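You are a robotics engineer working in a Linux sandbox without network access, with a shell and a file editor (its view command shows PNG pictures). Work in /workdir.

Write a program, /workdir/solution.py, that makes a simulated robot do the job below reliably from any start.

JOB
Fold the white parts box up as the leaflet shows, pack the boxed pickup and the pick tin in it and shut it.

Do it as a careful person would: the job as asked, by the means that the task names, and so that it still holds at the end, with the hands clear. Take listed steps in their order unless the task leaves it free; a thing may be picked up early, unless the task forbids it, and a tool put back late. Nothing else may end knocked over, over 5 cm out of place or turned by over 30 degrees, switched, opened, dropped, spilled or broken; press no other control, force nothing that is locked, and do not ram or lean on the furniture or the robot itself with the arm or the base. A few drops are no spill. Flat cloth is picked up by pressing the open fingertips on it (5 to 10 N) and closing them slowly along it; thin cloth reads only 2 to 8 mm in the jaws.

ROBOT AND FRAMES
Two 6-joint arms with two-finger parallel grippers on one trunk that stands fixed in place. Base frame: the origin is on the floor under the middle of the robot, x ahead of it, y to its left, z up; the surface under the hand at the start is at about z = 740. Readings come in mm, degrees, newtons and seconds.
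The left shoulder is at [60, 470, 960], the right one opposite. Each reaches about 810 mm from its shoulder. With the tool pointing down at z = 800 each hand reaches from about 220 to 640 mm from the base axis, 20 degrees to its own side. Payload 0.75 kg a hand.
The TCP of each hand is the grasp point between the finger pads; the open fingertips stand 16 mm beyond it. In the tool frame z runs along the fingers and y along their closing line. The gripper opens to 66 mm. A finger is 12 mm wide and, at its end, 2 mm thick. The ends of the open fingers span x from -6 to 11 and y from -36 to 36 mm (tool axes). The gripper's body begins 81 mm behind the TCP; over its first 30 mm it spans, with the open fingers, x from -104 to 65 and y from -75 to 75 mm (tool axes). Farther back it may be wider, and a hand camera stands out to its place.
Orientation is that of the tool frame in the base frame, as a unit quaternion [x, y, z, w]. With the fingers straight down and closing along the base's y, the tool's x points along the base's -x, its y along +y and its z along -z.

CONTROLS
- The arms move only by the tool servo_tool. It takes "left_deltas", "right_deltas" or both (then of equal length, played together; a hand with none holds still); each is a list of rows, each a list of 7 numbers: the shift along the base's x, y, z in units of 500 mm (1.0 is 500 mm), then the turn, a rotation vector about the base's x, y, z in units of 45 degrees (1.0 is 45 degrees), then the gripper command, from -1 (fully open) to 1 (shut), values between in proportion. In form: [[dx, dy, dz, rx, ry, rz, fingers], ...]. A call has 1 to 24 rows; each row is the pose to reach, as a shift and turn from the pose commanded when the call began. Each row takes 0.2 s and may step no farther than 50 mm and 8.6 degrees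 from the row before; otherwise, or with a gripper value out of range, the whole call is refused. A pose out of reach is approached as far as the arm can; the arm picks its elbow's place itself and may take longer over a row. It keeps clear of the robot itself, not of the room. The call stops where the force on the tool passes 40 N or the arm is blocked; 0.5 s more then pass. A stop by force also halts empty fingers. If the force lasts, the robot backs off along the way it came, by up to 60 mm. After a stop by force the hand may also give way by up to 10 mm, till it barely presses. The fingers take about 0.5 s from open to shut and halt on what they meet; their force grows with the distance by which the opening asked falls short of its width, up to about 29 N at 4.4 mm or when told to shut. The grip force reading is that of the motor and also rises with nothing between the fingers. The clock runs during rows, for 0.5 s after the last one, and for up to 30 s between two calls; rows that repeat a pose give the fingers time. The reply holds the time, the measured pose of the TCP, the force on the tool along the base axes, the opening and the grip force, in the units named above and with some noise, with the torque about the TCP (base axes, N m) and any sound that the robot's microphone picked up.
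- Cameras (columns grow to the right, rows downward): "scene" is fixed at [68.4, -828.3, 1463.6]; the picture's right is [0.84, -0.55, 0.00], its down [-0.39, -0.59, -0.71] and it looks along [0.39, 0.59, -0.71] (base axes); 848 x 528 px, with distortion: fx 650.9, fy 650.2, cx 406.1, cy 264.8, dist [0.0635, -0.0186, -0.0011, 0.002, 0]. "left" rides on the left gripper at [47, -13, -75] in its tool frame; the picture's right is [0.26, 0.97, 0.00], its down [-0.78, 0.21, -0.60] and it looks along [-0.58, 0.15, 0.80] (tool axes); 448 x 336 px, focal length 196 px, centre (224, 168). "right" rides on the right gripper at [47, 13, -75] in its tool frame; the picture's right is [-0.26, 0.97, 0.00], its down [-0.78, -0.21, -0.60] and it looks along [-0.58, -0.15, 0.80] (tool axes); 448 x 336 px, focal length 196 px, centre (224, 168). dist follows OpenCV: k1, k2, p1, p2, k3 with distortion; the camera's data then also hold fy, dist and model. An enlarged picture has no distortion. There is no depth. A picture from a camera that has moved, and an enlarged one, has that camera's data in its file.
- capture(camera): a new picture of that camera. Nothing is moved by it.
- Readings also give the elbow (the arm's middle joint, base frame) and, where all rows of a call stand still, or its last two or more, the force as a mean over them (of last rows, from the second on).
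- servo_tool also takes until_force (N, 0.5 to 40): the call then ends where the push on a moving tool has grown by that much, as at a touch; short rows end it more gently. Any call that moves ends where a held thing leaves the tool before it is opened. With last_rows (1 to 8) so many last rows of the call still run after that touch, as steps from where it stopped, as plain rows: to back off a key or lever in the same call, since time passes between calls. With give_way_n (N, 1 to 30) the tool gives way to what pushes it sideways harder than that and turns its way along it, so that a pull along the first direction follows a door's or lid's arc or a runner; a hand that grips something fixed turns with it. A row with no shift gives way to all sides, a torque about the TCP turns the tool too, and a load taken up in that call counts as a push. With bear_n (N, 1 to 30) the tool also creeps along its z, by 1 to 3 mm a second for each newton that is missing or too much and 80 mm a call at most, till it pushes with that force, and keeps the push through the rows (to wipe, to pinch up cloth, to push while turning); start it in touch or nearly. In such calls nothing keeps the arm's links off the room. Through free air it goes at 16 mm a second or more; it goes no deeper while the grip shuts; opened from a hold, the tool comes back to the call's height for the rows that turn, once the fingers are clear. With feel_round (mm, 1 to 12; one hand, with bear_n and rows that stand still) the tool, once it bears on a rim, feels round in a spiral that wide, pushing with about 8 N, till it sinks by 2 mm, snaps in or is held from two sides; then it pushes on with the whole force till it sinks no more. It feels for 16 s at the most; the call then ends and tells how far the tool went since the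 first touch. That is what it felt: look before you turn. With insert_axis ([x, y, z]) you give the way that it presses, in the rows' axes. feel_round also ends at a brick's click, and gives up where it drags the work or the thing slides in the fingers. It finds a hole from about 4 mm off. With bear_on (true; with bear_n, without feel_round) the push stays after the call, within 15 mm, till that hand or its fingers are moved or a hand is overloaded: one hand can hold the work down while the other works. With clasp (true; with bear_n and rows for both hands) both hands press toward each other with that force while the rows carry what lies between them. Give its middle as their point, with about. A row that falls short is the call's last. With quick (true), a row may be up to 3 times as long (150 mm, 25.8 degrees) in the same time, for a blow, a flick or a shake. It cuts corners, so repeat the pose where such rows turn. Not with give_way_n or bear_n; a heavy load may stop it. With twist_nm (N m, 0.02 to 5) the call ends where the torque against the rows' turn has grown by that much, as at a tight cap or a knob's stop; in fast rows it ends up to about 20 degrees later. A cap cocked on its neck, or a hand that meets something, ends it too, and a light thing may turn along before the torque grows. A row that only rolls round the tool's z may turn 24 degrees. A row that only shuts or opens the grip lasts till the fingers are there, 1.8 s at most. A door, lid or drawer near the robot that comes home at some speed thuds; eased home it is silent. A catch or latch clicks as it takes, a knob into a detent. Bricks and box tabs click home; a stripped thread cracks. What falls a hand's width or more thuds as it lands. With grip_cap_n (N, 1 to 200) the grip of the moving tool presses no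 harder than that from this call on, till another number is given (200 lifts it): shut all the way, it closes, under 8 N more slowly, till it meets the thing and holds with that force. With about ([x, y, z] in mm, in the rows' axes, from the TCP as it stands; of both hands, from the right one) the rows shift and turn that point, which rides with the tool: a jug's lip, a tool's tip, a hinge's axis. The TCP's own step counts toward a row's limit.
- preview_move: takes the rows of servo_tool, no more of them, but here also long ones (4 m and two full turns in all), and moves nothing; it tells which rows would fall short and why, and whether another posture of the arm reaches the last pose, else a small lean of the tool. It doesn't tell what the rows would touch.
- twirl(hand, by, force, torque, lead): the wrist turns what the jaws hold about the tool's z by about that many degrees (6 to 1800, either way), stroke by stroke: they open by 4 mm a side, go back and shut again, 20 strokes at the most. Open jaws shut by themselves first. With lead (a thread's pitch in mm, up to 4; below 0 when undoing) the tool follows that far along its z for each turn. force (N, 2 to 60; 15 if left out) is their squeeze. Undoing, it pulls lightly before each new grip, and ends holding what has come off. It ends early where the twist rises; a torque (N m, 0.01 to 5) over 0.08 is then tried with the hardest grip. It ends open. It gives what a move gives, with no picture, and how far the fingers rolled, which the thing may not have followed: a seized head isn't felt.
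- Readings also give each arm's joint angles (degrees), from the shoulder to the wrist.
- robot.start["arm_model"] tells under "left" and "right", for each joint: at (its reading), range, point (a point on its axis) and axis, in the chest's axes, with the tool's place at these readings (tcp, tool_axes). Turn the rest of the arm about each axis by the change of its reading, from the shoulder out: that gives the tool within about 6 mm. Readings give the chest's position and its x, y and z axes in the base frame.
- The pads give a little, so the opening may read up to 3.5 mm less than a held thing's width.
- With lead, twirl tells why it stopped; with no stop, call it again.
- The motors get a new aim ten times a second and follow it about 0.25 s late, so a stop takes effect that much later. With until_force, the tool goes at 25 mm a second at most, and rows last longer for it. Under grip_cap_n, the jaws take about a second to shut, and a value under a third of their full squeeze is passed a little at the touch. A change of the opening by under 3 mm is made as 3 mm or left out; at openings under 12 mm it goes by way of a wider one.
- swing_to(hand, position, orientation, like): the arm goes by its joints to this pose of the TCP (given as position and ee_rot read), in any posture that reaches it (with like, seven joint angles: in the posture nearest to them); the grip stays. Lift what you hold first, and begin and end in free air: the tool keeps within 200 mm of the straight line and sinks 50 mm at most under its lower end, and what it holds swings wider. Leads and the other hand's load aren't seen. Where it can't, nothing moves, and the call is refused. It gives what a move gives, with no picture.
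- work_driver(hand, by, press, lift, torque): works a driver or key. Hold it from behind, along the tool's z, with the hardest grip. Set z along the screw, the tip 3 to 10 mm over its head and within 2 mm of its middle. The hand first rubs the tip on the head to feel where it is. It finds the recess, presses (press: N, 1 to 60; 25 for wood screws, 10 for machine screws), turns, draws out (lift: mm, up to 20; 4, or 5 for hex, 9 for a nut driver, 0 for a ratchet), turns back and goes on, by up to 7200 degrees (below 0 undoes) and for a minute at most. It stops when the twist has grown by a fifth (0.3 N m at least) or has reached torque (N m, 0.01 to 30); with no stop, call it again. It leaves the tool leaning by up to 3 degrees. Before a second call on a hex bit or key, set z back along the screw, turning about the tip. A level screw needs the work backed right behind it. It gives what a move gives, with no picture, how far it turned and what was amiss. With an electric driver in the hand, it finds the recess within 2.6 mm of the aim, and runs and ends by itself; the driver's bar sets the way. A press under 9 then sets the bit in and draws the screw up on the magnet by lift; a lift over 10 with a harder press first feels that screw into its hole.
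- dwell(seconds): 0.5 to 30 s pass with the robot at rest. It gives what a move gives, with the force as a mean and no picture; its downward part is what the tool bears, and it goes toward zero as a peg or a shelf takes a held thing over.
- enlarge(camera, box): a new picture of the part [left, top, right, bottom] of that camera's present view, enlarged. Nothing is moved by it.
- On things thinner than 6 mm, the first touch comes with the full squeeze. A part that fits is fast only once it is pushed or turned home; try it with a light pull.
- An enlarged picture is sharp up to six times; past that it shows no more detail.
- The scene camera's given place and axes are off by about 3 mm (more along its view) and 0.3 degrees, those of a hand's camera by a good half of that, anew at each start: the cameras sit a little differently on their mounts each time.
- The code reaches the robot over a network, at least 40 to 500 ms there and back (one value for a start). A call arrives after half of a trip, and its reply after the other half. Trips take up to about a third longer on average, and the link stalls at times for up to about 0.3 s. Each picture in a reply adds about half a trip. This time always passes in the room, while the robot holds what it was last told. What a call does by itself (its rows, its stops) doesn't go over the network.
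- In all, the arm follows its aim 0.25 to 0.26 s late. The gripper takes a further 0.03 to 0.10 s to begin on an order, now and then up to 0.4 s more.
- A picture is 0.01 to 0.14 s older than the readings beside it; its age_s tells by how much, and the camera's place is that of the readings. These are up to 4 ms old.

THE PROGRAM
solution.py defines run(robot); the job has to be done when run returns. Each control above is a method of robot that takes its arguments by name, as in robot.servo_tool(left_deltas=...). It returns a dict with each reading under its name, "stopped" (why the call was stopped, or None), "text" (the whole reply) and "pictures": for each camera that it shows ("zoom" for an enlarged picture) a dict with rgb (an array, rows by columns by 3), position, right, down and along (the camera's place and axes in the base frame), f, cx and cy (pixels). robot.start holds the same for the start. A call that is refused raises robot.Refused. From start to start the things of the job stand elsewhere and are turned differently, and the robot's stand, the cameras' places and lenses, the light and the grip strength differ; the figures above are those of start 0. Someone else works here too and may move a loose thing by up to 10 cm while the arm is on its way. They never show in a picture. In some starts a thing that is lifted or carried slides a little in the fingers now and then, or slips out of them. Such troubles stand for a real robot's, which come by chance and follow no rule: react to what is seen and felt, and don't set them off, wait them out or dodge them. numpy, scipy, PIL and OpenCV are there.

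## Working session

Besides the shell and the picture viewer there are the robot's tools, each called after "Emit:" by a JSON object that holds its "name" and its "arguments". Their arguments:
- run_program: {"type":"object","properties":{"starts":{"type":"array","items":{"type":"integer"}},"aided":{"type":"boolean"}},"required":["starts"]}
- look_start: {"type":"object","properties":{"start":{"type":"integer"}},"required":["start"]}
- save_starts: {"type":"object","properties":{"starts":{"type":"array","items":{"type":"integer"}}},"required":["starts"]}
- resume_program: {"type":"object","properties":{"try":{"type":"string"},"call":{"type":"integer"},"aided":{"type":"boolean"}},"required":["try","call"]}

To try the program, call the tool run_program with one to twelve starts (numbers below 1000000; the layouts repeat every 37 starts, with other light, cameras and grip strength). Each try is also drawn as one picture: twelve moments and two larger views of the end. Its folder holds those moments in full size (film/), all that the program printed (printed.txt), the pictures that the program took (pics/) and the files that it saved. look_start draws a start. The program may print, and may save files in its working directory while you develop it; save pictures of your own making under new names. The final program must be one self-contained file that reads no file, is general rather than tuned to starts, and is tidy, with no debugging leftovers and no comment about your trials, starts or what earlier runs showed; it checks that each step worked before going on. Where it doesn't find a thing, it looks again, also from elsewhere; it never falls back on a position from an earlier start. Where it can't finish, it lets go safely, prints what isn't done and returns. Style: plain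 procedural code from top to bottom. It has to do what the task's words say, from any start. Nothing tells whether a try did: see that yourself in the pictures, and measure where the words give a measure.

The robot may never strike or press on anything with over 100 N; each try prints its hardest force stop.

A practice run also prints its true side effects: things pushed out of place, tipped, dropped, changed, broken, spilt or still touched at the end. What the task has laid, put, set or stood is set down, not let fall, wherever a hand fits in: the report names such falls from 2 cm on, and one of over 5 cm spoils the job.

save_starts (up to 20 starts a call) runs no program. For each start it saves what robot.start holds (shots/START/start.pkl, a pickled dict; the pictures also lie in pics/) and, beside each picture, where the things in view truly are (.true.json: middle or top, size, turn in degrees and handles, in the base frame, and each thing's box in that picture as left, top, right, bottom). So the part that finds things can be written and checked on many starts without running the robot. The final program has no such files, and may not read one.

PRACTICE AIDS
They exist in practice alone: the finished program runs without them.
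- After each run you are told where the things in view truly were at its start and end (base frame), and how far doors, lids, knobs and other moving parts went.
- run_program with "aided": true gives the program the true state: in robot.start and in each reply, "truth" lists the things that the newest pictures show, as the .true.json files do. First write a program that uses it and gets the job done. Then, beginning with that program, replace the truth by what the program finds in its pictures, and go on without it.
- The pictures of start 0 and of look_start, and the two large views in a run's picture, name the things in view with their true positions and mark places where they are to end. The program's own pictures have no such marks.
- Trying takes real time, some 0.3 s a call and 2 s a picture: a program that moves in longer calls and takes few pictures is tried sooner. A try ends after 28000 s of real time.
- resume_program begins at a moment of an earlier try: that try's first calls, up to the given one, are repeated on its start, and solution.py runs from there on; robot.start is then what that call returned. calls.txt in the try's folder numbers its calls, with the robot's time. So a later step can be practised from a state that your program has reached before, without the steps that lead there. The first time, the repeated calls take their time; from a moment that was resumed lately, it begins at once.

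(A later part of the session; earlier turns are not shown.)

Emit:
{"name": "run_program", "arguments": {"starts": [4,5,7,11,13,15,74,53,76,80,54,40], "aided": true}}

```text
start 4: the program ran to its end; ended at 1771 s after 739 calls; force stops 1, the hardest at 40 N; side effects: none; picture: runs/058_start4/film.png
truly, at the start (base frame, mm): white parts box middle [328.0, -105.0, 741.0], turned 172.0 degrees; boxed pickup middle [554.0, 213.0, 750.0], turned -171.0 degrees; white parts box inside top [328.0, -107.0, 743.0], turned 172.0 degrees; pick tin middle [377.0, 276.0, 749.0], turned -58.0 degrees; white parts box inner wall middle [351.0, 58.0, 741.0], turned to -0.0 degrees (shut 90.0, open 0.0); white parts box left side middle [439.0, -121.0, 741.0], turned to 0.0 degrees (shut 90.0, open 0.0); white parts box front wall middle [343.0, 1.0, 741.0], turned to -0.0 degrees (shut 90.0, open 0.0); white parts box back wall middle [312.0, -212.0, 741.0], turned to -0.0 degrees (shut 90.0, open 0.0); green power plug middle [433.0, 388.0, 745.0], turned -90.0 degrees; white parts box right side middle [217.0, -89.0, 741.0], turned to -0.0 degrees (shut 90.0, open 0.0); white parts box wall top middle [347.0, 29.0, 741.0], turned to -0.0 degrees (shut 90.0, open 0.0); white parts box left front ear middle [454.0, -15.0, 741.0], turned to -0.0 degrees (shut 90.0, open 0.0); white parts box left back ear middle [423.0, -227.0, 741.0], turned to 0.0 degrees (shut 90.0, open 0.0); green power lead middle [340.0, 421.0, 743.0]; white parts box right front ear middle [232.0, 17.0, 741.0], turned to -0.0 degrees (shut 90.0, open 0.0); white parts box right back ear middle [202.0, -195.0, 741.0], turned to 0.0 degrees (shut 90.0, open 0.0)
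truly, at the end (base frame, mm): white parts box middle [398.0, -31.0, 741.0], turned -178.0 degrees; white parts box inside top [398.0, -33.0, 743.0], turned -178.0 degrees; bush nut middle [291.0, -555.0, 753.0], turned -90.0 degrees; green power lead middle [340.0, 421.0, 743.0]; bush nut middle [291.0, -597.0, 753.0], turned -90.0 degrees; red jack plug middle [423.0, 527.0, 747.0], turned -90.0 degrees; green power plug middle [433.0, 452.0, 745.0], turned -90.0 degrees; green power plug middle [433.0, 388.0, 745.0], turned -90.0 degrees; bush nut middle [291.0, -639.0, 753.0], turned -90.0 degrees; peg board middle [274.0, -660.0, 749.0], turned -90.0 degrees; white parts box back wall middle [401.0, -114.0, 767.0], turned to 87.7 degrees (shut 90.0, open 0.0); machine head middle [276.0, -833.0, 759.0], turned 90.0 degrees
truly, parts that move: white parts box inner wall turns from 90 (shut) to 0 (open) degrees: -0 at the start, -0.2 to 112.2 on the way, 88.5 at the end; white parts box left side turns from 90 (shut) to 0 (open) degrees: 0 at the start, 0 to 154.4 on the way, 89.7 at the end; white parts box front wall turns from 90 (shut) to 0 (open) degrees: -0 at the start, -0.2 to 90.7 on the way, 89.4 at the end; white parts box back wall turns from 90 (shut) to 0 (open) degrees: -0 at the start, -0.2 to 90.7 on the way, 87.7 at the end; white parts box right side turns from 90 (shut) to 0 (open) degrees: -0 at the start, -0 to 156.7 on the way, 91 at the end; white parts box wall top turns from 90 (shut) to 0 (open) degrees: -0 at the start, -0 to 97.2 on the way, 90.7 at the end; white parts box left front ear turns from 90 (shut) to 0 (open) degrees: -0 at the start, -47.5 to 172 on the way, 89.6 at the end; white parts box left back ear turns from 90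 (shut) to 0 (open) degrees: 0 at the start, -47.9 to 172 on the way, 89.6 at the end
The box is folded, packed and shut.

start 5: the program ran to its end; ended at 2337 s after 952 calls; force stops 1, the hardest at 40 N; side effects: none; picture: runs/058_start5/film.png
truly, at the start (base frame, mm): white parts box middle [448.0, -93.0, 741.0], turned 163.0 degrees; boxed pickup middle [469.0, 239.0, 750.0], turned 166.0 degrees; white parts box inside top [448.0, -95.0, 743.0], turned 163.0 degrees; pick tin middle [315.0, 116.0, 749.0], turned 7.0 degrees; white parts box right back ear middle [310.0, -162.0, 741.0], turned to 0.0 degrees (shut 90.0, open 0.0); white parts box right side middle [341.0, -60.0, 741.0], turned to 0.0 degrees (shut 90.0, open 0.0); green power plug middle [433.0, 388.0, 745.0], turned -90.0 degrees; white parts box right front ear middle [374.0, 43.0, 741.0], turned to -0.0 degrees (shut 90.0, open 0.0); white parts box back wall middle [416.0, -196.0, 741.0], turned to -0.0 degrees (shut 90.0, open 0.0); white parts box inner wall middle [498.0, 64.0, 741.0], turned to -0.0 degrees (shut 90.0, open 0.0); white parts box right lid wing middle [288.0, -266.0, 741.0], turned to 0.0 degrees (shut 90.0, open 0.0); green power lead middle [340.0, 421.0, 743.0]; white parts box wall top middle [489.0, 36.0, 741.0], turned to -0.0 degrees (shut 90.0, open 0.0); white parts box lid middle [386.0, -293.0, 741.0], turned to 0.0 degrees (shut 90.0, open 0.0); green power plug middle [433.0, 452.0, 745.0], turned -90.0 degrees; white parts box front wall middle [480.0, 9.0, 741.0], turned to -0.0 degrees (shut 90.0, open 0.0)
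truly, at the end (base frame, mm): white parts box middle [410.0, -4.0, 741.0], turned -177.0 degrees; boxed pickup middle [378.0, -15.0, 753.0], turned -87.0 degrees; white parts box inside top [411.0, -5.0, 743.0], turned -177.0 degrees; pick tin middle [452.0, 6.0, 752.0], turned -48.0 degrees; green power lead middle [340.0, 421.0, 743.0]; bush nut middle [291.0, -555.0, 753.0], turned -90.0 degrees; red jack plug middle [423.0, 527.0, 747.0], turned -90.0 degrees; bush nut middle [291.0, -597.0, 753.0], turned -90.0 degrees; green power plug middle [433.0, 452.0, 745.0], turned -90.0 degrees; green power plug middle [433.0, 388.0, 745.0], turned -90.0 degrees; bush nut middle [291.0, -639.0, 753.0], turned -90.0 degrees; peg board middle [274.0, -660.0, 749.0], turned -90.0 degrees; white parts box lid flap middle [419.0, -192.0, 925.0], turned to 57.4 degrees (shut 90.0, open 0.0); white parts box right lid wing middle [337.0, -152.0, 853.0], turned to 94.0 degrees (shut 90.0, open 0.0); white parts box lid middle [418.0, -163.0, 840.0], turned to 19.4 degrees (shut 90.0, open 0.0); white parts box left lid wing middle [503.0, -144.0, 853.0], turned to 77.1 degrees (shut 90.0, open 0.0)
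truly, parts that move: white parts box right back ear turns from 90 (shut) to 0 (open) degrees: 0 at the start, -55.8 to 172 on the way, 96.5 at the end; white parts box right side turns from 90 (shut) to 0 (open) degrees: 0 at the start, 0 to 156.7 on the way, 90.9 at the end; white parts box right front ear turns from 90 (shut) to 0 (open) degrees: -0 at the start, -55.6 to 172 on the way, 89.6 at the end; white parts box back wall turns from 90 (shut) to 0 (open) degrees: -0 at the start, -0.4 to 91 on the way, 40 at the end; white parts box inner wall turns from 90 (shut) to 0 (open) degrees: -0 at the start, -0 to 111 on the way, 88.2 at the end; white parts box right lid wing turns from 90 (shut) to 0 (open) degrees: 0 at the start, 0 to 172 on the way, 94 at the end; white parts box wall top turns from 90 (shut) to 0 (open) degrees: -0 at the start, -0.3 to 97.5 on the way, 91 at the end; white parts box lid turns from 90 (shut) to 0 (open) degrees: 0 at the start, -0.2 to 42.6 on the way, 19.4 at the end
shut: the left hand has no room for its work
shut: the left hand has no room for its work
shut: the left hand has no room for its work
shut: the left hand was stopped
Not done: shut

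start 7: the program ran to its end; ended at 1807 s after 889 calls; force stops 0; side effects: none; picture: runs/058_start7/film.png
truly, at the start (base frame, mm): white parts box middle [448.0, 31.0, 741.0], turned -169.0 degrees; boxed pickup middle [570.0, 201.0, 750.0], turned 137.0 degrees; white parts box inside top [449.0, 29.0, 743.0], turned -169.0 degrees; pick tin middle [297.0, 316.0, 749.0], turned 88.0 degrees; green power plug middle [433.0, 438.0, 745.0], turned -90.0 degrees; green power lead middle [340.0, 471.0, 743.0]; green power plug middle [433.0, 502.0, 745.0], turned -90.0 degrees; white parts box inner wall middle [416.0, 192.0, 741.0], turned to -0.0 degrees (shut 90.0, open 0.0); white parts box wall top middle [421.0, 164.0, 741.0], turned to -0.0 degrees (shut 90.0, open 0.0); white parts box right side middle [338.0, 9.0, 741.0], turned to -0.0 degrees (shut 90.0, open 0.0); red jack plug middle [423.0, 577.0, 747.0], turned -90.0 degrees; white parts box front wall middle [427.0, 136.0, 741.0], turned to -0.0 degrees (shut 90.0, open 0.0); white parts box right back ear middle [360.0, -96.0, 741.0], turned to 0.0 degrees (shut 90.0, open 0.0); white parts box left front ear middle [537.0, 159.0, 741.0], turned to -0.0 degrees (shut 90.0, open 0.0); white parts box right front ear middle [317.0, 114.0, 741.0], turned to -0.0 degrees (shut 90.0, open 0.0); white parts box back wall middle [470.0, -74.0, 741.0], turned to -0.0 degrees (shut 90.0, open 0.0)
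truly, at the end (base frame, mm): white parts box middle [398.0, -37.0, 741.0], turned -180.0 degrees; white parts box inside top [398.0, -38.0, 743.0], turned -180.0 degrees; bush nut middle [291.0, -505.0, 753.0], turned -90.0 degrees; green power lead middle [340.0, 471.0, 743.0]; bush nut middle [291.0, -547.0, 753.0], turned -90.0 degrees; bush nut middle [291.0, -589.0, 753.0], turned -90.0 degrees; green power plug middle [433.0, 438.0, 745.0], turned -90.0 degrees; green power plug middle [433.0, 502.0, 745.0], turned -90.0 degrees; peg board middle [274.0, -610.0, 749.0], turned -90.0 degrees; red jack plug middle [423.0, 577.0, 747.0], turned -90.0 degrees; machine head middle [276.0, -783.0, 759.0], turned 90.0 degrees; white parts box right back ear middle [340.0, -115.0, 767.0], turned to 89.5 degrees (shut 90.0, open 0.0); white parts box back wall middle [398.0, -119.0, 767.0], turned to 87.7 degrees (shut 90.0, open 0.0); machine head middle [276.0, -838.0, 759.0], turned 90.0 degrees
truly, parts that move: white parts box inner wall turns from 90 (shut) to 0 (open) degrees: -0 at the start, -0.1 to 109.6 on the way, 84.8 at the end; white parts box wall top turns from 90 (shut) to 0 (open) degrees: -0 at the start, -1.3 to 97.3 on the way, 94.4 at the end; white parts box right side turns from 90 (shut) to 0 (open) degrees: -0 at the start, -0 to 157.6 on the way, 89.9 at the end; white parts box front wall turns from 90 (shut) to 0 (open) degrees: -0 at the start, -0.2 to 90.6 on the way, 89.5 at the end; white parts box right back ear turns from 90 (shut) to 0 (open) degrees: 0 at the start, -57.9 to 172 on the way, 89.5 at the end; white parts box left front ear turns from 90 (shut) to 0 (open) degrees: -0 at the start, -48.8 to 172 on the way, 89.6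 at the end; white parts box right front ear turns from 90 (shut) to 0 (open) degrees: -0 at the start, -57.6 to 172 on the way, 89.6 at the end; white parts box back wall turns from 90 (shut) to 0 (open) degrees: -0 at the start, -0.5 to 90.6 on the way, 87.7 at the end
The box is folded, packed and shut.

start 11: the program ran to its end; ended at 1661 s after 840 calls; force stops 0; side effects: none; picture: runs/058_start11/film.png
truly, at the start (base frame, mm): white parts box middle [427.0, -110.0, 741.0], turned -163.0 degrees; boxed pickup middle [354.0, 241.0, 750.0], turned 93.0 degrees; white parts box inside top [427.0, -111.0, 743.0], turned -163.0 degrees; pick tin middle [515.0, 115.0, 749.0], turned -13.0 degrees; white parts box right side middle [320.0, -142.0, 741.0], turned to -0.0 degrees (shut 90.0, open 0.0); white parts box back wall middle [458.0, -212.0, 741.0], turned to -0.0 degrees (shut 90.0, open 0.0); white parts box front wall middle [396.0, -7.0, 741.0], turned to -0.0 degrees (shut 90.0, open 0.0); white parts box right back ear middle [350.0, -244.0, 741.0], turned to 0.0 degrees (shut 90.0, open 0.0); white parts box right front ear middle [289.0, -39.0, 741.0], turned to -0.0 degrees (shut 90.0, open 0.0); white parts box wall top middle [388.0, 21.0, 741.0], turned to -0.0 degrees (shut 90.0, open 0.0); white parts box left side middle [534.0, -77.0, 741.0], turned to 0.0 degrees (shut 90.0, open 0.0); white parts box inner wall middle [379.0, 48.0, 741.0], turned to -0.0 degrees (shut 90.0, open 0.0); white parts box left back ear middle [565.0, -180.0, 741.0], turned to 0.0 degrees (shut 90.0, open 0.0); white parts box left front ear middle [503.0, 26.0, 741.0], turned to -0.0 degrees (shut 90.0, open 0.0); white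 parts box lid middle [487.0, -310.0, 741.0], turned to 0.0 degrees (shut 90.0, open 0.0); white parts box right lid wing middle [391.0, -343.0, 741.0], turned to 0.0 degrees (shut 90.0, open 0.0)
truly, at the end (base frame, mm): white parts box middle [392.0, -40.0, 741.0], turned 179.0 degrees; white parts box inside top [392.0, -41.0, 743.0], turned 179.0 degrees; bush nut middle [341.0, -605.0, 753.0], turned -90.0 degrees; green power lead middle [390.0, 371.0, 743.0]; red jack plug middle [473.0, 477.0, 747.0], turned -90.0 degrees; bush nut middle [341.0, -647.0, 753.0], turned -90.0 degrees; green power plug middle [483.0, 402.0, 745.0], turned -90.0 degrees; bush nut middle [341.0, -689.0, 753.0], turned -90.0 degrees; green power plug middle [483.0, 338.0, 745.0], turned -90.0 degrees; peg board middle [324.0, -710.0, 749.0], turned -90.0 degrees; white parts box back wall middle [390.0, -122.0, 767.0], turned to 87.7 degrees (shut 90.0, open 0.0)
truly, parts that move: white parts box right side turns from 90 (shut) to 0 (open) degrees: -0 at the start, -0 to 157.1 on the way, 89.8 at the end; white parts box back wall turns from 90 (shut) to 0 (open) degrees: -0 at the start, -0.2 to 90.6 on the way, 87.7 at the end; white parts box front wall turns from 90 (shut) to 0 (open) degrees: -0 at the start, -0.2 to 90.5 on the way, 89.5 at the end; white parts box right back ear turns from 90 (shut) to 0 (open) degrees: 0 at the start, -56.8 to 172 on the way, 89.5 at the end; white parts box right front ear turns from 90 (shut) to 0 (open) degrees: -0 at the start, -56.6 to 172 on the way, 89.6 at the end; white parts box wall top turns from 90 (shut) to 0 (open) degrees: -0 at the start, -0.3 to 97.5 on the way, 94.6 at the end; white parts box left side turns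 from 90 (shut) to 0 (open) degrees: 0 at the start, 0 to 154.7 on the way, 89.8 at the end; white parts box inner wall turns from 90 (shut) to 0 (open) degrees: -0 at the start, -0.2 to 107.7 on the way, 84.6 at the end
raise_sides: the box is not where it was
pack: the pickup is out of reach
The box is folded, packed and shut.

start 13: the program ran to its end; ended at 1890 s after 928 calls; force stops 4, the hardest at 56 N; side effects: none; picture: runs/058_start13/film.png
truly, at the start (base frame, mm): white parts box middle [442.0, -96.0, 741.0], turned -178.0 degrees; boxed pickup middle [490.0, 226.0, 750.0], turned 31.0 degrees; white parts box inside top [442.0, -97.0, 743.0], turned -178.0 degrees; pick tin middle [384.0, 149.0, 749.0], turned 83.0 degrees; white parts box right side middle [330.0, -100.0, 741.0], turned to 0.0 degrees (shut 90.0, open 0.0); white parts box inner wall middle [437.0, 69.0, 741.0], turned to -0.0 degrees (shut 90.0, open 0.0); white parts box right front ear middle [327.0, 8.0, 741.0], turned to -0.0 degrees (shut 90.0, open 0.0); white parts box wall top middle [438.0, 40.0, 741.0], turned to -0.0 degrees (shut 90.0, open 0.0); white parts box front wall middle [439.0, 12.0, 741.0], turned to -0.0 degrees (shut 90.0, open 0.0); white parts box right back ear middle [334.0, -206.0, 741.0], turned to 0.0 degrees (shut 90.0, open 0.0); green power lead middle [390.0, 371.0, 743.0]; white parts box back wall middle [446.0, -203.0, 741.0], turned to -0.0 degrees (shut 90.0, open 0.0); green power plug middle [483.0, 338.0, 745.0], turned -90.0 degrees; white parts box left front ear middle [551.0, 16.0, 741.0], turned to -0.0 degrees (shut 90.0, open 0.0); white parts box right lid wing middle [348.0, -312.0, 741.0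], turned to 0.0 degrees (shut 90.0, open 0.0); white parts box left side middle [554.0, -92.0, 741.0], turned to 0.0 degrees (shut 90.0, open 0.0)
truly, at the end (base frame, mm): white parts box middle [408.0, 32.0, 741.0], turned -167.0 degrees; boxed pickup middle [377.0, 16.0, 753.0], turned 103.0 degrees; white parts box inside top [409.0, 31.0, 743.0], turned -167.0 degrees; pick tin middle [446.0, 51.0, 752.0], turned 37.0 degrees; bush nut middle [341.0, -605.0, 753.0], turned -90.0 degrees; green power lead middle [390.0, 371.0, 743.0]; red jack plug middle [473.0, 477.0, 747.0], turned -90.0 degrees; bush nut middle [341.0, -647.0, 753.0], turned -90.0 degrees; green power plug middle [483.0, 402.0, 745.0], turned -90.0 degrees; bush nut middle [341.0, -689.0, 753.0], turned -90.0 degrees; green power plug middle [483.0, 338.0, 745.0], turned -90.0 degrees; peg board middle [324.0, -710.0, 749.0], turned -90.0 degrees; white parts box right lid wing middle [358.0, -109.0, 860.0], turned to 93.1 degrees (shut 90.0, open 0.0); white parts box lid flap middle [444.0, -123.0, 939.0], turned to 56.3 degrees (shut 90.0, open 0.0); white parts box lid middle [440.0, -108.0, 850.0], turned to 22.6 degrees (shut 90.0, open 0.0); white parts box wall top middle [391.0, 109.0, 792.0], turned to 94.1 degrees (shut 90.0, open 0.0)
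truly, parts that move: white parts box right side turns from 90 (shut) to 0 (open) degrees: 0 at the start, 0 to 158 on the way, 91.1 at the end; white parts box inner wall turns from 90 (shut) to 0 (open) degrees: -0 at the start, -0.2 to 113.5 on the way, 85.1 at the end; white parts box right front ear turns from 90 (shut) to 0 (open) degrees: -0 at the start, -59.8 to 172 on the way, 89.6 at the end; white parts box wall top turns from 90 (shut) to 0 (open) degrees: -0 at the start, -0 to 97.2 on the way, 94.1 at the end; white parts box front wall turns from 90 (shut) to 0 (open) degrees: -0 at the start, -0.4 to 90.5 on the way, 89.5 at the end; white parts box right back ear turns from 90 (shut) to 0 (open) degrees: 0 at the start, -60.1 to 172 on the way, 93.6 at the end; white parts box back wall turns from 90 (shut) to 0 (open) degrees: -0 at the start, -0.1 to 91.2 on the way, 46.5 at the end; white parts box left front ear turns from 90 (shut) to 0 (open) degrees: -0 at the start, -47.7 to 172 on the way, 89.6 at the end
turn_ears_in: the right hand was stopped on its way
turn_ears_in: the right hand was stopped on its way
shut: the left hand has no room for its work
shut: the lid does not go over
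shut: the lid does not go over
Not done: shut

start 15: the program ran to its end; ended at 1718 s after 887 calls; force stops 3, the hardest at 40 N; side effects: none; picture: runs/058_start15/film.png
truly, at the start (base frame, mm): white parts box middle [343.0, -58.0, 741.0], turned 164.0 degrees; boxed pickup middle [329.0, 306.0, 750.0], turned 89.0 degrees; white parts box inside top [343.0, -59.0, 743.0], turned 164.0 degrees; pick tin middle [270.0, 151.0, 749.0], turned 55.0 degrees; white parts box right side middle [235.0, -27.0, 741.0], turned to -0.0 degrees (shut 90.0, open 0.0); white parts box right back ear middle [206.0, -130.0, 741.0], turned to 0.0 degrees (shut 90.0, open 0.0); white parts box back wall middle [314.0, -161.0, 741.0], turned to -0.0 degrees (shut 90.0, open 0.0); white parts box inner wall middle [388.0, 101.0, 741.0], turned to -0.0 degrees (shut 90.0, open 0.0); white parts box wall top middle [380.0, 73.0, 741.0], turned to -0.0 degrees (shut 90.0, open 0.0); white parts box right front ear middle [265.0, 76.0, 741.0], turned to -0.0 degrees (shut 90.0, open 0.0); white parts box front wall middle [372.0, 45.0, 741.0], turned to -0.0 degrees (shut 90.0, open 0.0); white parts box left side middle [451.0, -88.0, 741.0], turned to 0.0 degrees (shut 90.0, open 0.0); white parts box left back ear middle [422.0, -191.0, 741.0], turned to 0.0 degrees (shut 90.0, open 0.0); white parts box right lid wing middle [187.0, -234.0, 741.0], turned to 0.0 degrees (shut 90.0, open 0.0); white parts box lid middle [286.0, -259.0, 741.0], turned to 0.0 degrees (shut 90.0, open 0.0); green power plug middle [433.0, 438.0, 745.0], turned -90.0 degrees
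truly, at the end (base frame, mm): white parts box middle [396.0, -31.0, 741.0], turned 180.0 degrees; white parts box inside top [396.0, -32.0, 743.0], turned 180.0 degrees; bush nut middle [291.0, -505.0, 753.0], turned -90.0 degrees; green power lead middle [340.0, 471.0, 743.0]; bush nut middle [291.0, -547.0, 753.0], turned -90.0 degrees; bush nut middle [291.0, -589.0, 753.0], turned -90.0 degrees; green power plug middle [433.0, 438.0, 745.0], turned -90.0 degrees; green power plug middle [433.0, 502.0, 745.0], turned -90.0 degrees; peg board middle [274.0, -610.0, 749.0], turned -90.0 degrees; red jack plug middle [423.0, 577.0, 747.0], turned -90.0 degrees; machine head middle [277.0, -783.0, 759.0], turned 90.0 degrees; machine head middle [277.0, -838.0, 759.0], turned 90.0 degrees; white parts box back wall middle [396.0, -113.0, 767.0], turned to 87.7 degrees (shut 90.0, open 0.0)
truly, parts that move: white parts box right side turns from 90 (shut) to 0 (open) degrees: -0 at the start, -0 to 156.9 on the way, 90.1 at the end; white parts box right back ear turns from 90 (shut) to 0 (open) degrees: 0 at the start, -55.9 to 172 on the way, 89.5 at the end; white parts box back wall turns from 90 (shut) to 0 (open) degrees: -0 at the start, -0.3 to 90.6 on the way, 87.7 at the end; white parts box inner wall turns from 90 (shut) to 0 (open) degrees: -0 at the start, -0.1 to 110.3 on the way, 84.5 at the end; white parts box wall top turns from 90 (shut) to 0 (open) degrees: -0 at the start, -0.3 to 97.2 on the way, 94.7 at the end; white parts box right front ear turns from 90 (shut) to 0 (open) degrees: -0 at the start, -55.6 to 172 on the way, 89.6 at the end; white parts box front wall turns from 90 (shut) to 0 (open) degrees: -0 at the start, -0.2 to 90.6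 on the way, 89.5 at the end; white parts box left side turns from 90 (shut) to 0 (open) degrees: 0 at the start, 0 to 157 on the way, 89.8 at the end
The box is folded, packed and shut.

start 74: the program ran to its end; ended at 2001 s after 981 calls; force stops 0; side effects: none; picture: runs/058_start74/film.png
truly, at the start (base frame, mm): white parts box middle [440.0, -264.0, 741.0], turned 179.0 degrees; boxed pickup middle [420.0, 114.0, 750.0], turned 105.0 degrees; white parts box inside top [440.0, -266.0, 743.0], turned 179.0 degrees; pick tin middle [436.0, -1.0, 749.0], turned -179.0 degrees; white parts box back wall middle [438.0, -372.0, 741.0], turned to -0.0 degrees (shut 90.0, open 0.0); white parts box lid middle [437.0, -474.0, 741.0], turned to 0.0 degrees (shut 90.0, open 0.0); white parts box left back ear middle [550.0, -373.0, 741.0], turned to 0.0 degrees (shut 90.0, open 0.0); white parts box left lid wing middle [539.0, -478.0, 741.0], turned to 0.0 degrees (shut 90.0, open 0.0); white parts box right back ear middle [326.0, -370.0, 741.0], turned to 0.0 degrees (shut 90.0, open 0.0); white parts box right lid wing middle [335.0, -475.0, 741.0], turned to 0.0 degrees (shut 90.0, open 0.0); white parts box left side middle [552.0, -266.0, 741.0], turned to 0.0 degrees (shut 90.0, open 0.0); white parts box lid flap middle [436.0, -571.0, 741.0], turned to 0.0 degrees (shut 90.0, open 0.0); white parts box right side middle [328.0, -263.0, 741.0], turned to 0.0 degrees (shut 90.0, open 0.0); red jack plug middle [423.0, 377.0, 747.0], turned -90.0 degrees; white parts box front wall middle [441.0, -157.0, 741.0], turned to -0.0 degrees (shut 90.0, open 0.0); white parts box left front ear middle [553.0, -158.0, 741.0], turned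 to -0.0 degrees (shut 90.0, open 0.0)
truly, at the end (base frame, mm): white parts box middle [411.0, 2.0, 741.0], turned -159.0 degrees; boxed pickup middle [383.0, -21.0, 753.0], turned -68.0 degrees; white parts box inside top [411.0, 0.0, 743.0], turned -159.0 degrees; pick tin middle [447.0, 25.0, 752.0], turned 132.0 degrees; red jack plug middle [423.0, 377.0, 747.0], turned -90.0 degrees; green power lead middle [340.0, 271.0, 743.0]; green power plug middle [433.0, 302.0, 745.0], turned -90.0 degrees; bush nut middle [291.0, -705.0, 753.0], turned -90.0 degrees; green power plug middle [433.0, 238.0, 745.0], turned -90.0 degrees; bush nut middle [291.0, -747.0, 753.0], turned -90.0 degrees; bush nut middle [291.0, -789.0, 753.0], turned -90.0 degrees; white parts box right lid wing middle [358.0, -93.0, 852.0], turned to 86.0 degrees (shut 90.0, open 0.0); peg board middle [274.0, -810.0, 749.0], turned -90.0 degrees; white parts box lid middle [443.0, -81.0, 855.0], turned to 55.5 degrees (shut 90.0, open 0.0); white parts box right back ear middle [384.0, -89.0, 767.0], turned to 96.2 degrees (shut 90.0, open 0.0); white parts box lid flap middle [430.0, -49.0, 945.0], turned to 16.2 degrees (shut 90.0, open 0.0)
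truly, parts that move: white parts box back wall turns from 90 (shut) to 0 (open) degrees: -0 at the start, -1 to 90.6 on the way, 52.4 at the end; white parts box lid turns from 90 (shut) to 0 (open) degrees: 0 at the start, -0.3 to 90.5 on the way, 55.5 at the end; white parts box left back ear turns from 90 (shut) to 0 (open) degrees: 0 at the start, -60.8 to 172 on the way, 94.7 at the end; white parts box left lid wing turns from 90 (shut) to 0 (open) degrees: 0 at the start, 0 to 171.3 on the way, 92.5 at the end; white parts box right back ear turns from 90 (shut) to 0 (open) degrees: 0 at the start, -70 to 172 on the way, 96.2 at the end; white parts box right lid wing turns from 90 (shut) to 0 (open) degrees: 0 at the start, 0 to 172 on the way, 86 at the end; white parts box left side turns from 90 (shut) to 0 (open) degrees: 0 at the start, 0 to 158 on the way, 90.1 at the end; white parts box lid flap turns from 90 (shut) to 0 (open) degrees: 0 at the start, -4.1 to 106.7 on the way, 16.2 at the end
shut: the lid does not stay shut
shut: the lid does not go over
shut: the lid does not go over
shut: the lid does not go over
Not done: shut

start 53: the program ran to its end; ended at 2217 s after 1094 calls; force stops 2, the hardest at 40 N; side effects: none; picture: runs/058_start53/film.png
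truly, at the start (base frame, mm): white parts box middle [352.0, -209.0, 741.0], turned 167.0 degrees; boxed pickup middle [461.0, 70.0, 750.0], turned -19.0 degrees; white parts box inside top [352.0, -210.0, 743.0], turned 167.0 degrees; pick tin middle [493.0, 163.0, 749.0], turned -167.0 degrees; white parts box left side middle [462.0, -233.0, 741.0], turned to 0.0 degrees (shut 90.0, open 0.0); green power plug middle [383.0, 238.0, 745.0], turned -90.0 degrees; white parts box front wall middle [376.0, -104.0, 741.0], turned to -0.0 degrees (shut 90.0, open 0.0); white parts box left front ear middle [485.0, -128.0, 741.0], turned to -0.0 degrees (shut 90.0, open 0.0); white parts box back wall middle [329.0, -313.0, 741.0], turned to -0.0 degrees (shut 90.0, open 0.0); white parts box wall top middle [382.0, -76.0, 741.0], turned to -0.0 degrees (shut 90.0, open 0.0); green power lead middle [290.0, 271.0, 743.0]; white parts box left back ear middle [438.0, -337.0, 741.0], turned to 0.0 degrees (shut 90.0, open 0.0); white parts box right side middle [243.0, -184.0, 741.0], turned to -0.0 degrees (shut 90.0, open 0.0); leaflet middle [641.0, -217.0, 873.0], turned -106.0 degrees; white parts box inner wall middle [388.0, -48.0, 741.0], turned to -0.0 degrees (shut 90.0, open 0.0); green power plug middle [383.0, 302.0, 745.0], turned -90.0 degrees
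truly, at the end (base frame, mm): white parts box middle [391.0, -37.0, 741.0], turned 179.0 degrees; white parts box inside top [391.0, -39.0, 743.0], turned 179.0 degrees; red jack plug middle [373.0, 377.0, 747.0], turned -90.0 degrees; green power plug middle [383.0, 302.0, 745.0], turned -90.0 degrees; green power lead middle [290.0, 271.0, 743.0]; bush nut middle [241.0, -705.0, 753.0], turned -90.0 degrees; green power plug middle [383.0, 238.0, 745.0], turned -90.0 degrees; bush nut middle [241.0, -747.0, 753.0], turned -90.0 degrees; peg board middle [224.0, -810.0, 749.0], turned -90.0 degrees; wiring chart middle [686.0, 550.0, 873.0], turned -90.0 degrees; white parts box back wall middle [389.0, -120.0, 767.0], turned to 87.7 degrees (shut 90.0, open 0.0); leaflet middle [642.0, -217.0, 873.0], turned -106.0 degrees
truly, parts that move: white parts box left side turns from 90 (shut) to 0 (open) degrees: 0 at the start, 0 to 154.3 on the way, 89.8 at the end; white parts box front wall turns from 90 (shut) to 0 (open) degrees: -0 at the start, -0.2 to 90.6 on the way, 89.5 at the end; white parts box left front ear turns from 90 (shut) to 0 (open) degrees: -0 at the start, -46.8 to 172 on the way, 89.6 at the end; white parts box back wall turns from 90 (shut) to 0 (open) degrees: -0 at the start, -0.4 to 90.6 on the way, 87.7 at the end; white parts box wall top turns from 90 (shut) to 0 (open) degrees: -0 at the start, -0.1 to 97 on the way, 94.8 at the end; white parts box left back ear turns from 90 (shut) to 0 (open) degrees: 0 at the start, -47.2 to 172 on the way, 89.5 at the end; white parts box right side turns from 90 (shut) to 0 (open) degrees: -0 at the start, -0 to 157.5 on the way, 89.8 at the end; white parts box inner wall turns from 90 (shut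) to 0 (open) degrees: -0 at the start, -0.3 to 108.3 on the way, 84.4 at the end
The box is folded, packed and shut.

start 76: the program ran to its end; ended at 2170 s after 976 calls; force stops 2, the hardest at 40 N; side effects: none; picture: runs/058_start76/film.png
truly, at the start (base frame, mm): white parts box middle [472.0, -159.0, 741.0], turned 171.0 degrees; boxed pickup middle [593.0, 163.0, 750.0], turned 171.0 degrees; white parts box inside top [472.0, -160.0, 743.0], turned 171.0 degrees; pick tin middle [315.0, 100.0, 749.0], turned -12.0 degrees; white parts box right side middle [361.0, -141.0, 741.0], turned to -0.0 degrees (shut 90.0, open 0.0); white parts box right back ear middle [344.0, -246.0, 741.0], turned to 0.0 degrees (shut 90.0, open 0.0); white parts box right front ear middle [379.0, -35.0, 741.0], turned to -0.0 degrees (shut 90.0, open 0.0); white parts box back wall middle [455.0, -265.0, 741.0], turned to -0.0 degrees (shut 90.0, open 0.0); white parts box right lid wing middle [338.0, -352.0, 741.0], turned to 0.0 degrees (shut 90.0, open 0.0); white parts box front wall middle [489.0, -53.0, 741.0], turned to -0.0 degrees (shut 90.0, open 0.0); white parts box wall top middle [494.0, -24.0, 741.0], turned to -0.0 degrees (shut 90.0, open 0.0); white parts box inner wall middle [498.0, 4.0, 741.0], turned to -0.0 degrees (shut 90.0, open 0.0); white parts box lid middle [438.0, -365.0, 741.0], turned to 0.0 degrees (shut 90.0, open 0.0); green power plug middle [433.0, 338.0, 745.0], turned -90.0 degrees; green power lead middle [340.0, 371.0, 743.0]; white parts box left side middle [583.0, -177.0, 741.0], turned to 0.0 degrees (shut 90.0, open 0.0)
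truly, at the end (base frame, mm): white parts box middle [391.0, -36.0, 741.0], turned -177.0 degrees; white parts box inside top [391.0, -38.0, 743.0], turned -177.0 degrees; bush nut middle [291.0, -605.0, 753.0], turned -90.0 degrees; bush nut middle [291.0, -647.0, 753.0], turned -90.0 degrees; bush nut middle [291.0, -689.0, 753.0], turned -90.0 degrees; green power lead middle [340.0, 371.0, 743.0]; red jack plug middle [423.0, 477.0, 747.0], turned -90.0 degrees; peg board middle [274.0, -710.0, 749.0], turned -90.0 degrees; green power plug middle [433.0, 402.0, 745.0], turned -90.0 degrees; green power plug middle [433.0, 338.0, 745.0], turned -90.0 degrees; machine head middle [276.0, -883.0, 759.0], turned 90.0 degrees; machine head middle [276.0, -938.0, 759.0], turned 90.0 degrees
truly, parts that move: white parts box right side turns from 90 (shut) to 0 (open) degrees: -0 at the start, -0 to 154.6 on the way, 89.8 at the end; white parts box right back ear turns from 90 (shut) to 0 (open) degrees: 0 at the start, -48.6 to 172 on the way, 89.5 at the end; white parts box right front ear turns from 90 (shut) to 0 (open) degrees: -0 at the start, -48.3 to 172 on the way, 89.6 at the end; white parts box back wall turns from 90 (shut) to 0 (open) degrees: -0 at the start, -0.5 to 90.6 on the way, 87.7 at the end; white parts box right lid wing turns from 90 (shut) to 0 (open) degrees: 0 at the start, 0 to 171 on the way, 93.2 at the end; white parts box front wall turns from 90 (shut) to 0 (open) degrees: -0 at the start, -0.2 to 90.5 on the way, 89.5 at the end; white parts box wall top turns from 90 (shut) to 0 (open) degrees: -0 at the start, -0.2 to 96.9 on the way, 94.6 at the end; white parts box inner wall turns from 90 (shut) to 0 (open) degrees: -0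 at the start, -0.1 to 111 on the way, 84.6 at the end
The box is folded, packed and shut.

start 80: the program ran to its end; ended at 1893 s after 797 calls; force stops 1, the hardest at 40 N; side effects: none; picture: runs/058_start80/film.png
truly, at the start (base frame, mm): white parts box middle [381.0, -161.0, 741.0], turned -148.0 degrees; boxed pickup middle [424.0, 248.0, 750.0], turned -179.0 degrees; white parts box inside top [382.0, -162.0, 743.0], turned -148.0 degrees; pick tin middle [406.0, 114.0, 749.0], turned 8.0 degrees; white parts box back wall middle [439.0, -251.0, 741.0], turned to -0.0 degrees (shut 90.0, open 0.0); white parts box right back ear middle [344.0, -311.0, 741.0], turned to 0.0 degrees (shut 90.0, open 0.0); white parts box right side middle [286.0, -221.0, 741.0], turned to -0.0 degrees (shut 90.0, open 0.0); white parts box inner wall middle [293.0, -22.0, 741.0], turned to -0.0 degrees (shut 90.0, open 0.0); white parts box left back ear middle [533.0, -191.0, 741.0], turned to 0.0 degrees (shut 90.0, open 0.0); white parts box left side middle [476.0, -100.0, 741.0], turned to 0.0 degrees (shut 90.0, open 0.0); white parts box lid middle [493.0, -337.0, 741.0], turned to 0.0 degrees (shut 90.0, open 0.0); white parts box wall top middle [308.0, -46.0, 741.0], turned to -0.0 degrees (shut 90.0, open 0.0); white parts box front wall middle [324.0, -70.0, 741.0], turned to -0.0 degrees (shut 90.0, open 0.0); white parts box right lid wing middle [409.0, -394.0, 741.0], turned to 0.0 degrees (shut 90.0, open 0.0); white parts box right front ear middle [229.0, -130.0, 741.0], turned to -0.0 degrees (shut 90.0, open 0.0); white parts box left front ear middle [418.0, -10.0, 741.0], turned to -0.0 degrees (shut 90.0, open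 0.0)
truly, at the end (base frame, mm): white parts box middle [394.0, -35.0, 741.0], turned -179.0 degrees; boxed pickup middle [358.0, -45.0, 753.0], turned -89.0 degrees; white parts box inside top [394.0, -37.0, 743.0], turned -179.0 degrees; red jack plug middle [423.0, 477.0, 747.0], turned -90.0 degrees; green power lead middle [340.0, 371.0, 743.0]; bush nut middle [291.0, -605.0, 753.0], turned -90.0 degrees; green power plug middle [433.0, 402.0, 745.0], turned -90.0 degrees; bush nut middle [291.0, -647.0, 753.0], turned -90.0 degrees; green power plug middle [433.0, 338.0, 745.0], turned -90.0 degrees; bush nut middle [291.0, -689.0, 753.0], turned -90.0 degrees; peg board middle [274.0, -710.0, 749.0], turned -90.0 degrees; white parts box right back ear middle [337.0, -114.0, 767.0], turned to 89.5 degrees (shut 90.0, open 0.0); white parts box back wall middle [394.0, -118.0, 767.0], turned to 87.7 degrees (shut 90.0, open 0.0)
truly, parts that move: white parts box back wall turns from 90 (shut) to 0 (open) degrees: -0 at the start, -0.1 to 90.7 on the way, 87.7 at the end; white parts box right back ear turns from 90 (shut) to 0 (open) degrees: 0 at the start, -61.9 to 172 on the way, 89.5 at the end; white parts box right side turns from 90 (shut) to 0 (open) degrees: -0 at the start, -0 to 158.4 on the way, 90.5 at the end; white parts box inner wall turns from 90 (shut) to 0 (open) degrees: -0 at the start, -0.1 to 108.4 on the way, 84.4 at the end; white parts box left back ear turns from 90 (shut) to 0 (open) degrees: 0 at the start, -65.8 to 172 on the way, 89.5 at the end; white parts box left side turns from 90 (shut) to 0 (open) degrees: 0 at the start, 0 to 159.6 on the way, 90.2 at the end; white parts box lid turns from 90 (shut) to 0 (open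) degrees: 0 at the start, -0.2 to 94.8 on the way, 94.8 at the end; white parts box wall top turns from 90 (shut) to 0 (open) degrees: -0 at the start, -0.3 to 97.6 on the way, 94.8 at the end
close_front: the left hand was stopped
The box is folded, packed and shut.

start 54: the program ran to its end; ended at 2033 s after 953 calls; force stops 0; side effects: none; picture: runs/058_start54/film.png
truly, at the start (base frame, mm): white parts box middle [412.0, -92.0, 741.0], turned 153.0 degrees; boxed pickup middle [351.0, 157.0, 750.0], turned -21.0 degrees; white parts box inside top [412.0, -93.0, 743.0], turned 153.0 degrees; pick tin middle [486.0, 217.0, 749.0], turned 53.0 degrees; white parts box back wall middle [363.0, -187.0, 741.0], turned to -0.0 degrees (shut 90.0, open 0.0); white parts box right back ear middle [264.0, -135.0, 741.0], turned to 0.0 degrees (shut 90.0, open 0.0); white parts box right side middle [313.0, -40.0, 741.0], turned to -0.0 degrees (shut 90.0, open 0.0); white parts box right lid wing middle [224.0, -234.0, 741.0], turned to 0.0 degrees (shut 90.0, open 0.0); white parts box lid middle [316.0, -278.0, 741.0], turned to 0.0 degrees (shut 90.0, open 0.0); white parts box left back ear middle [463.0, -238.0, 741.0], turned to 0.0 degrees (shut 90.0, open 0.0); white parts box left side middle [512.0, -143.0, 741.0], turned to 0.0 degrees (shut 90.0, open 0.0); white parts box front wall middle [462.0, 3.0, 741.0], turned to -0.0 degrees (shut 90.0, open 0.0); white parts box right front ear middle [362.0, 55.0, 741.0], turned to -0.0 degrees (shut 90.0, open 0.0); white parts box left lid wing middle [405.0, -327.0, 741.0], turned to 0.0 degrees (shut 90.0, open 0.0); white parts box wall top middle [475.0, 29.0, 741.0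], turned to -0.0 degrees (shut 90.0, open 0.0); green power lead middle [390.0, 371.0, 743.0]
truly, at the end (base frame, mm): white parts box middle [396.0, -42.0, 741.0], turned -178.0 degrees; white parts box inside top [396.0, -44.0, 743.0], turned -178.0 degrees; bush nut middle [341.0, -605.0, 753.0], turned -90.0 degrees; bush nut middle [341.0, -647.0, 753.0], turned -90.0 degrees; bush nut middle [341.0, -689.0, 753.0], turned -90.0 degrees; green power lead middle [390.0, 371.0, 743.0]; peg board middle [324.0, -710.0, 749.0], turned -90.0 degrees; red jack plug middle [473.0, 477.0, 747.0], turned -90.0 degrees; green power plug middle [483.0, 402.0, 745.0], turned -90.0 degrees; green power plug middle [483.0, 338.0, 745.0], turned -90.0 degrees
truly, parts that move: white parts box back wall turns from 90 (shut) to 0 (open) degrees: -0 at the start, -0.3 to 90.6 on the way, 87.7 at the end; white parts box right back ear turns from 90 (shut) to 0 (open) degrees: 0 at the start, -65.4 to 172 on the way, 89.5 at the end; white parts box right side turns from 90 (shut) to 0 (open) degrees: -0 at the start, -0 to 159.7 on the way, 90.4 at the end; white parts box right lid wing turns from 90 (shut) to 0 (open) degrees: 0 at the start, 0 to 172 on the way, 91 at the end; white parts box lid turns from 90 (shut) to 0 (open) degrees: 0 at the start, -0.2 to 94.6 on the way, 94.6 at the end; white parts box left back ear turns from 90 (shut) to 0 (open) degrees: 0 at the start, -49.2 to 172 on the way, 89.5 at the end; white parts box left side turns from 90 (shut) to 0 (open) degrees: 0 at the start, 0 to 154.9 on the way, 89.6 at the end; white parts box front wall turns from 90 (shut) to 0 (open) degrees: -0 at the start, -0.2 to 90.6 on the way, 89.4 at the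 end
The box is folded, packed and shut.

start 40: the program ran to its end; ended at 1669 s after 830 calls; force stops 1, the hardest at 40 N; side effects: none; picture: runs/058_start40/film.png
truly, at the start (base frame, mm): white parts box middle [468.0, -124.0, 741.0], turned 176.0 degrees; boxed pickup middle [490.0, 246.0, 750.0], turned 40.0 degrees; white parts box inside top [468.0, -125.0, 743.0], turned 176.0 degrees; pick tin middle [615.0, 80.0, 749.0], turned -16.0 degrees; white parts box right side middle [356.0, -117.0, 741.0], turned to -0.0 degrees (shut 90.0, open 0.0); white parts box right front ear middle [363.0, -9.0, 741.0], turned to -0.0 degrees (shut 90.0, open 0.0); white parts box right back ear middle [350.0, -223.0, 741.0], turned to 0.0 degrees (shut 90.0, open 0.0); white parts box front wall middle [475.0, -16.0, 741.0], turned to -0.0 degrees (shut 90.0, open 0.0); white parts box back wall middle [461.0, -231.0, 741.0], turned to -0.0 degrees (shut 90.0, open 0.0); white parts box wall top middle [477.0, 12.0, 741.0], turned to -0.0 degrees (shut 90.0, open 0.0); white parts box inner wall middle [478.0, 41.0, 741.0], turned to -0.0 degrees (shut 90.0, open 0.0); white parts box right lid wing middle [353.0, -329.0, 741.0], turned to 0.0 degrees (shut 90.0, open 0.0); white parts box left side middle [580.0, -130.0, 741.0], turned to 0.0 degrees (shut 90.0, open 0.0); white parts box lid middle [455.0, -332.0, 741.0], turned to 0.0 degrees (shut 90.0, open 0.0); white parts box left front ear middle [587.0, -23.0, 741.0], turned to -0.0 degrees (shut 90.0, open 0.0); white parts box left back ear middle [573.0, -237.0, 741.0], turned to 0.0 degrees (shut 90.0, open 0.0)
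truly, at the end (base frame, mm): white parts box middle [402.0, -42.0, 741.0], turned -177.0 degrees; white parts box inside top [402.0, -44.0, 743.0], turned -177.0 degrees; bush nut middle [391.0, -555.0, 753.0], turned -90.0 degrees; bush nut middle [391.0, -597.0, 753.0], turned -90.0 degrees; green power lead middle [440.0, 421.0, 743.0]; peg board middle [374.0, -660.0, 749.0], turned -90.0 degrees; red jack plug middle [523.0, 527.0, 747.0], turned -90.0 degrees; green power plug middle [533.0, 452.0, 745.0], turned -90.0 degrees; green power plug middle [533.0, 388.0, 745.0], turned -90.0 degrees; white parts box back wall middle [406.0, -125.0, 767.0], turned to 87.7 degrees (shut 90.0, open 0.0); machine head middle [376.0, -833.0, 759.0], turned 90.0 degrees
truly, parts that move: white parts box right side turns from 90 (shut) to 0 (open) degrees: -0 at the start, -0 to 155.6 on the way, 89.7 at the end; white parts box right front ear turns from 90 (shut) to 0 (open) degrees: -0 at the start, -51.4 to 172 on the way, 89.6 at the end; white parts box right back ear turns from 90 (shut) to 0 (open) degrees: 0 at the start, -51.7 to 172 on the way, 89.7 at the end; white parts box front wall turns from 90 (shut) to 0 (open) degrees: -0 at the start, -0.2 to 90.5 on the way, 89.4 at the end; white parts box back wall turns from 90 (shut) to 0 (open) degrees: -0 at the start, -0.5 to 90.6 on the way, 87.7 at the end; white parts box wall top turns from 90 (shut) to 0 (open) degrees: -0 at the start, -0.3 to 91.6 on the way, 89.8 at the end; white parts box inner wall turns from 90 (shut) to 0 (open) degrees: -0 at the start, -0 to 109.3 on the way, 89.4 at the end; white parts box right lid wing turns from 90 (shut) to 0 (open) degrees: 0 at the start, 0 to 172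 on the way, 90 at the end
The box is folded, packed and shut.
```

```bash
cd /workdir; for d in runs/058_*; do echo "== $d $(tail -1 $d/calls.txt | cut -c1-20)"; grep -E "FAILED|REFUSED|Error|contents|comes down|carry:|force on the tool passed|blocked|out of reach" $d/log.txt | cut -c1-110 | uniq -c; tail -1 $d/printed.txt; done
```

```text
== runs/058_start11 840 1661.3 s servo_t
      1 FAILED the box is not where it was 
      1 FAILED the pickup is out of reach 
      1   contents [0, 3]
The box is folded, packed and shut.
== runs/058_start13 928 1889.8 s servo_t
      1    STOP stopped in row 9 (right hand): the force on the tool passed its limit at 40 N (the readings are from a
      1    STOP stopped in row 5 (right hand): the force on the tool passed its limit at 42 N (the readings are from a
      1 FAILED the right hand was stopped on its way 
      1    STOP stopped in row 4 (right hand): the force on the tool passed its limit at 56 N (the readings are from a
      1 FAILED the right hand was stopped on its way 
      1    STOP stopped in row 2 (right hand): the force on the tool passed its limit at 48 N (the readings are from a
      1 FAILED the left hand has no room for its work 
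      1   contents [2763, 989]
      1 FAILED the lid does not go over 
      1   contents [3409, 1010]
      1 FAILED the lid does not go over 
Not done: shut
== runs/058_start15 887 1718.3 s servo_t
      1    STOP stopped in row 10 (right hand): the force on the tool passed its limit at 40 N (the readings are from 
      1    STOP stopped in row 5 (right hand): the force on the tool passed its limit at 40 N (the readings are from a
      1    STOP stopped in row 3 (right hand): the force on the tool passed its limit at 40 N (the readings are from a
      1   contents [0, 0]
The box is folded, packed and shut.
== runs/058_start4 739 1770.5 s servo_t
      1    STOP stopped in row 8 (right hand): the force on the tool passed its limit at 40 N (the readings are from a
      1   contents [0, 4]
The box is folded, packed and shut.
== runs/058_start40 830 1669.2 s servo_t
      1    STOP stopped in row 2 (right hand): the force on the tool passed its limit at 40 N (the readings are from a
      1   contents [0, 81]
The box is folded, packed and shut.
== runs/058_start5 952 2336.5 s servo_t
      1 FAILED the left hand has no room for its work 
      1   contents [3609, 1066]
      1 FAILED the left hand has no room for its work 
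      1   contents [3784, 1045]
      1 FAILED the left hand has no room for its work 
      1   contents [4042, 980]
      1    STOP stopped in row 4 (left hand): the force on the tool passed its limit at 40 N (the readings are from af
      1 FAILED the left hand was stopped 
Not done: shut
== runs/058_start53 1094 2216.9 s servo_
      1    STOP stopped in row 3 (right hand): the force on the tool passed its limit at 40 N (the readings are from a
      1    STOP stopped in row 4 (right hand): the force on the tool passed its limit at 40 N (the readings are from a
      1   contents [0, 0]
The box is folded, packed and shut.
== runs/058_start54 953 2032.5 s servo_t
      1   contents [0, 0]
The box is folded, packed and shut.
== runs/058_start7 889 1807.2 s servo_t
      1   contents [0, 0]
The box is folded, packed and shut.
== runs/058_start74 981 2001.0 s servo_t
      1   contents [3561, 858]
      1 FAILED the lid does not stay shut 
      1   contents [3313, 872]
      1 FAILED the lid does not go over 
      1   contents [3618, 912]
      1 FAILED the lid does not go over 
      1   contents [3709, 835]
      1 FAILED the lid does not go over 
Not done: shut
== runs/058_start76 976 2169.9 s servo_t
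      2    STOP stopped in row 3 (right hand): the force on the tool passed its limit at 40 N (the readings are from a
      1   contents [0, 0]
The box is folded, packed and shut.
== runs/058_start80 797 1893.0 s servo_t
      1    STOP stopped in row 5 (right hand): the force on the tool passed its limit at 40 N (the readings are from a
      1 FAILED the left hand was stopped 
      1   contents [0, 0]
The box is folded, packed and shut.
```

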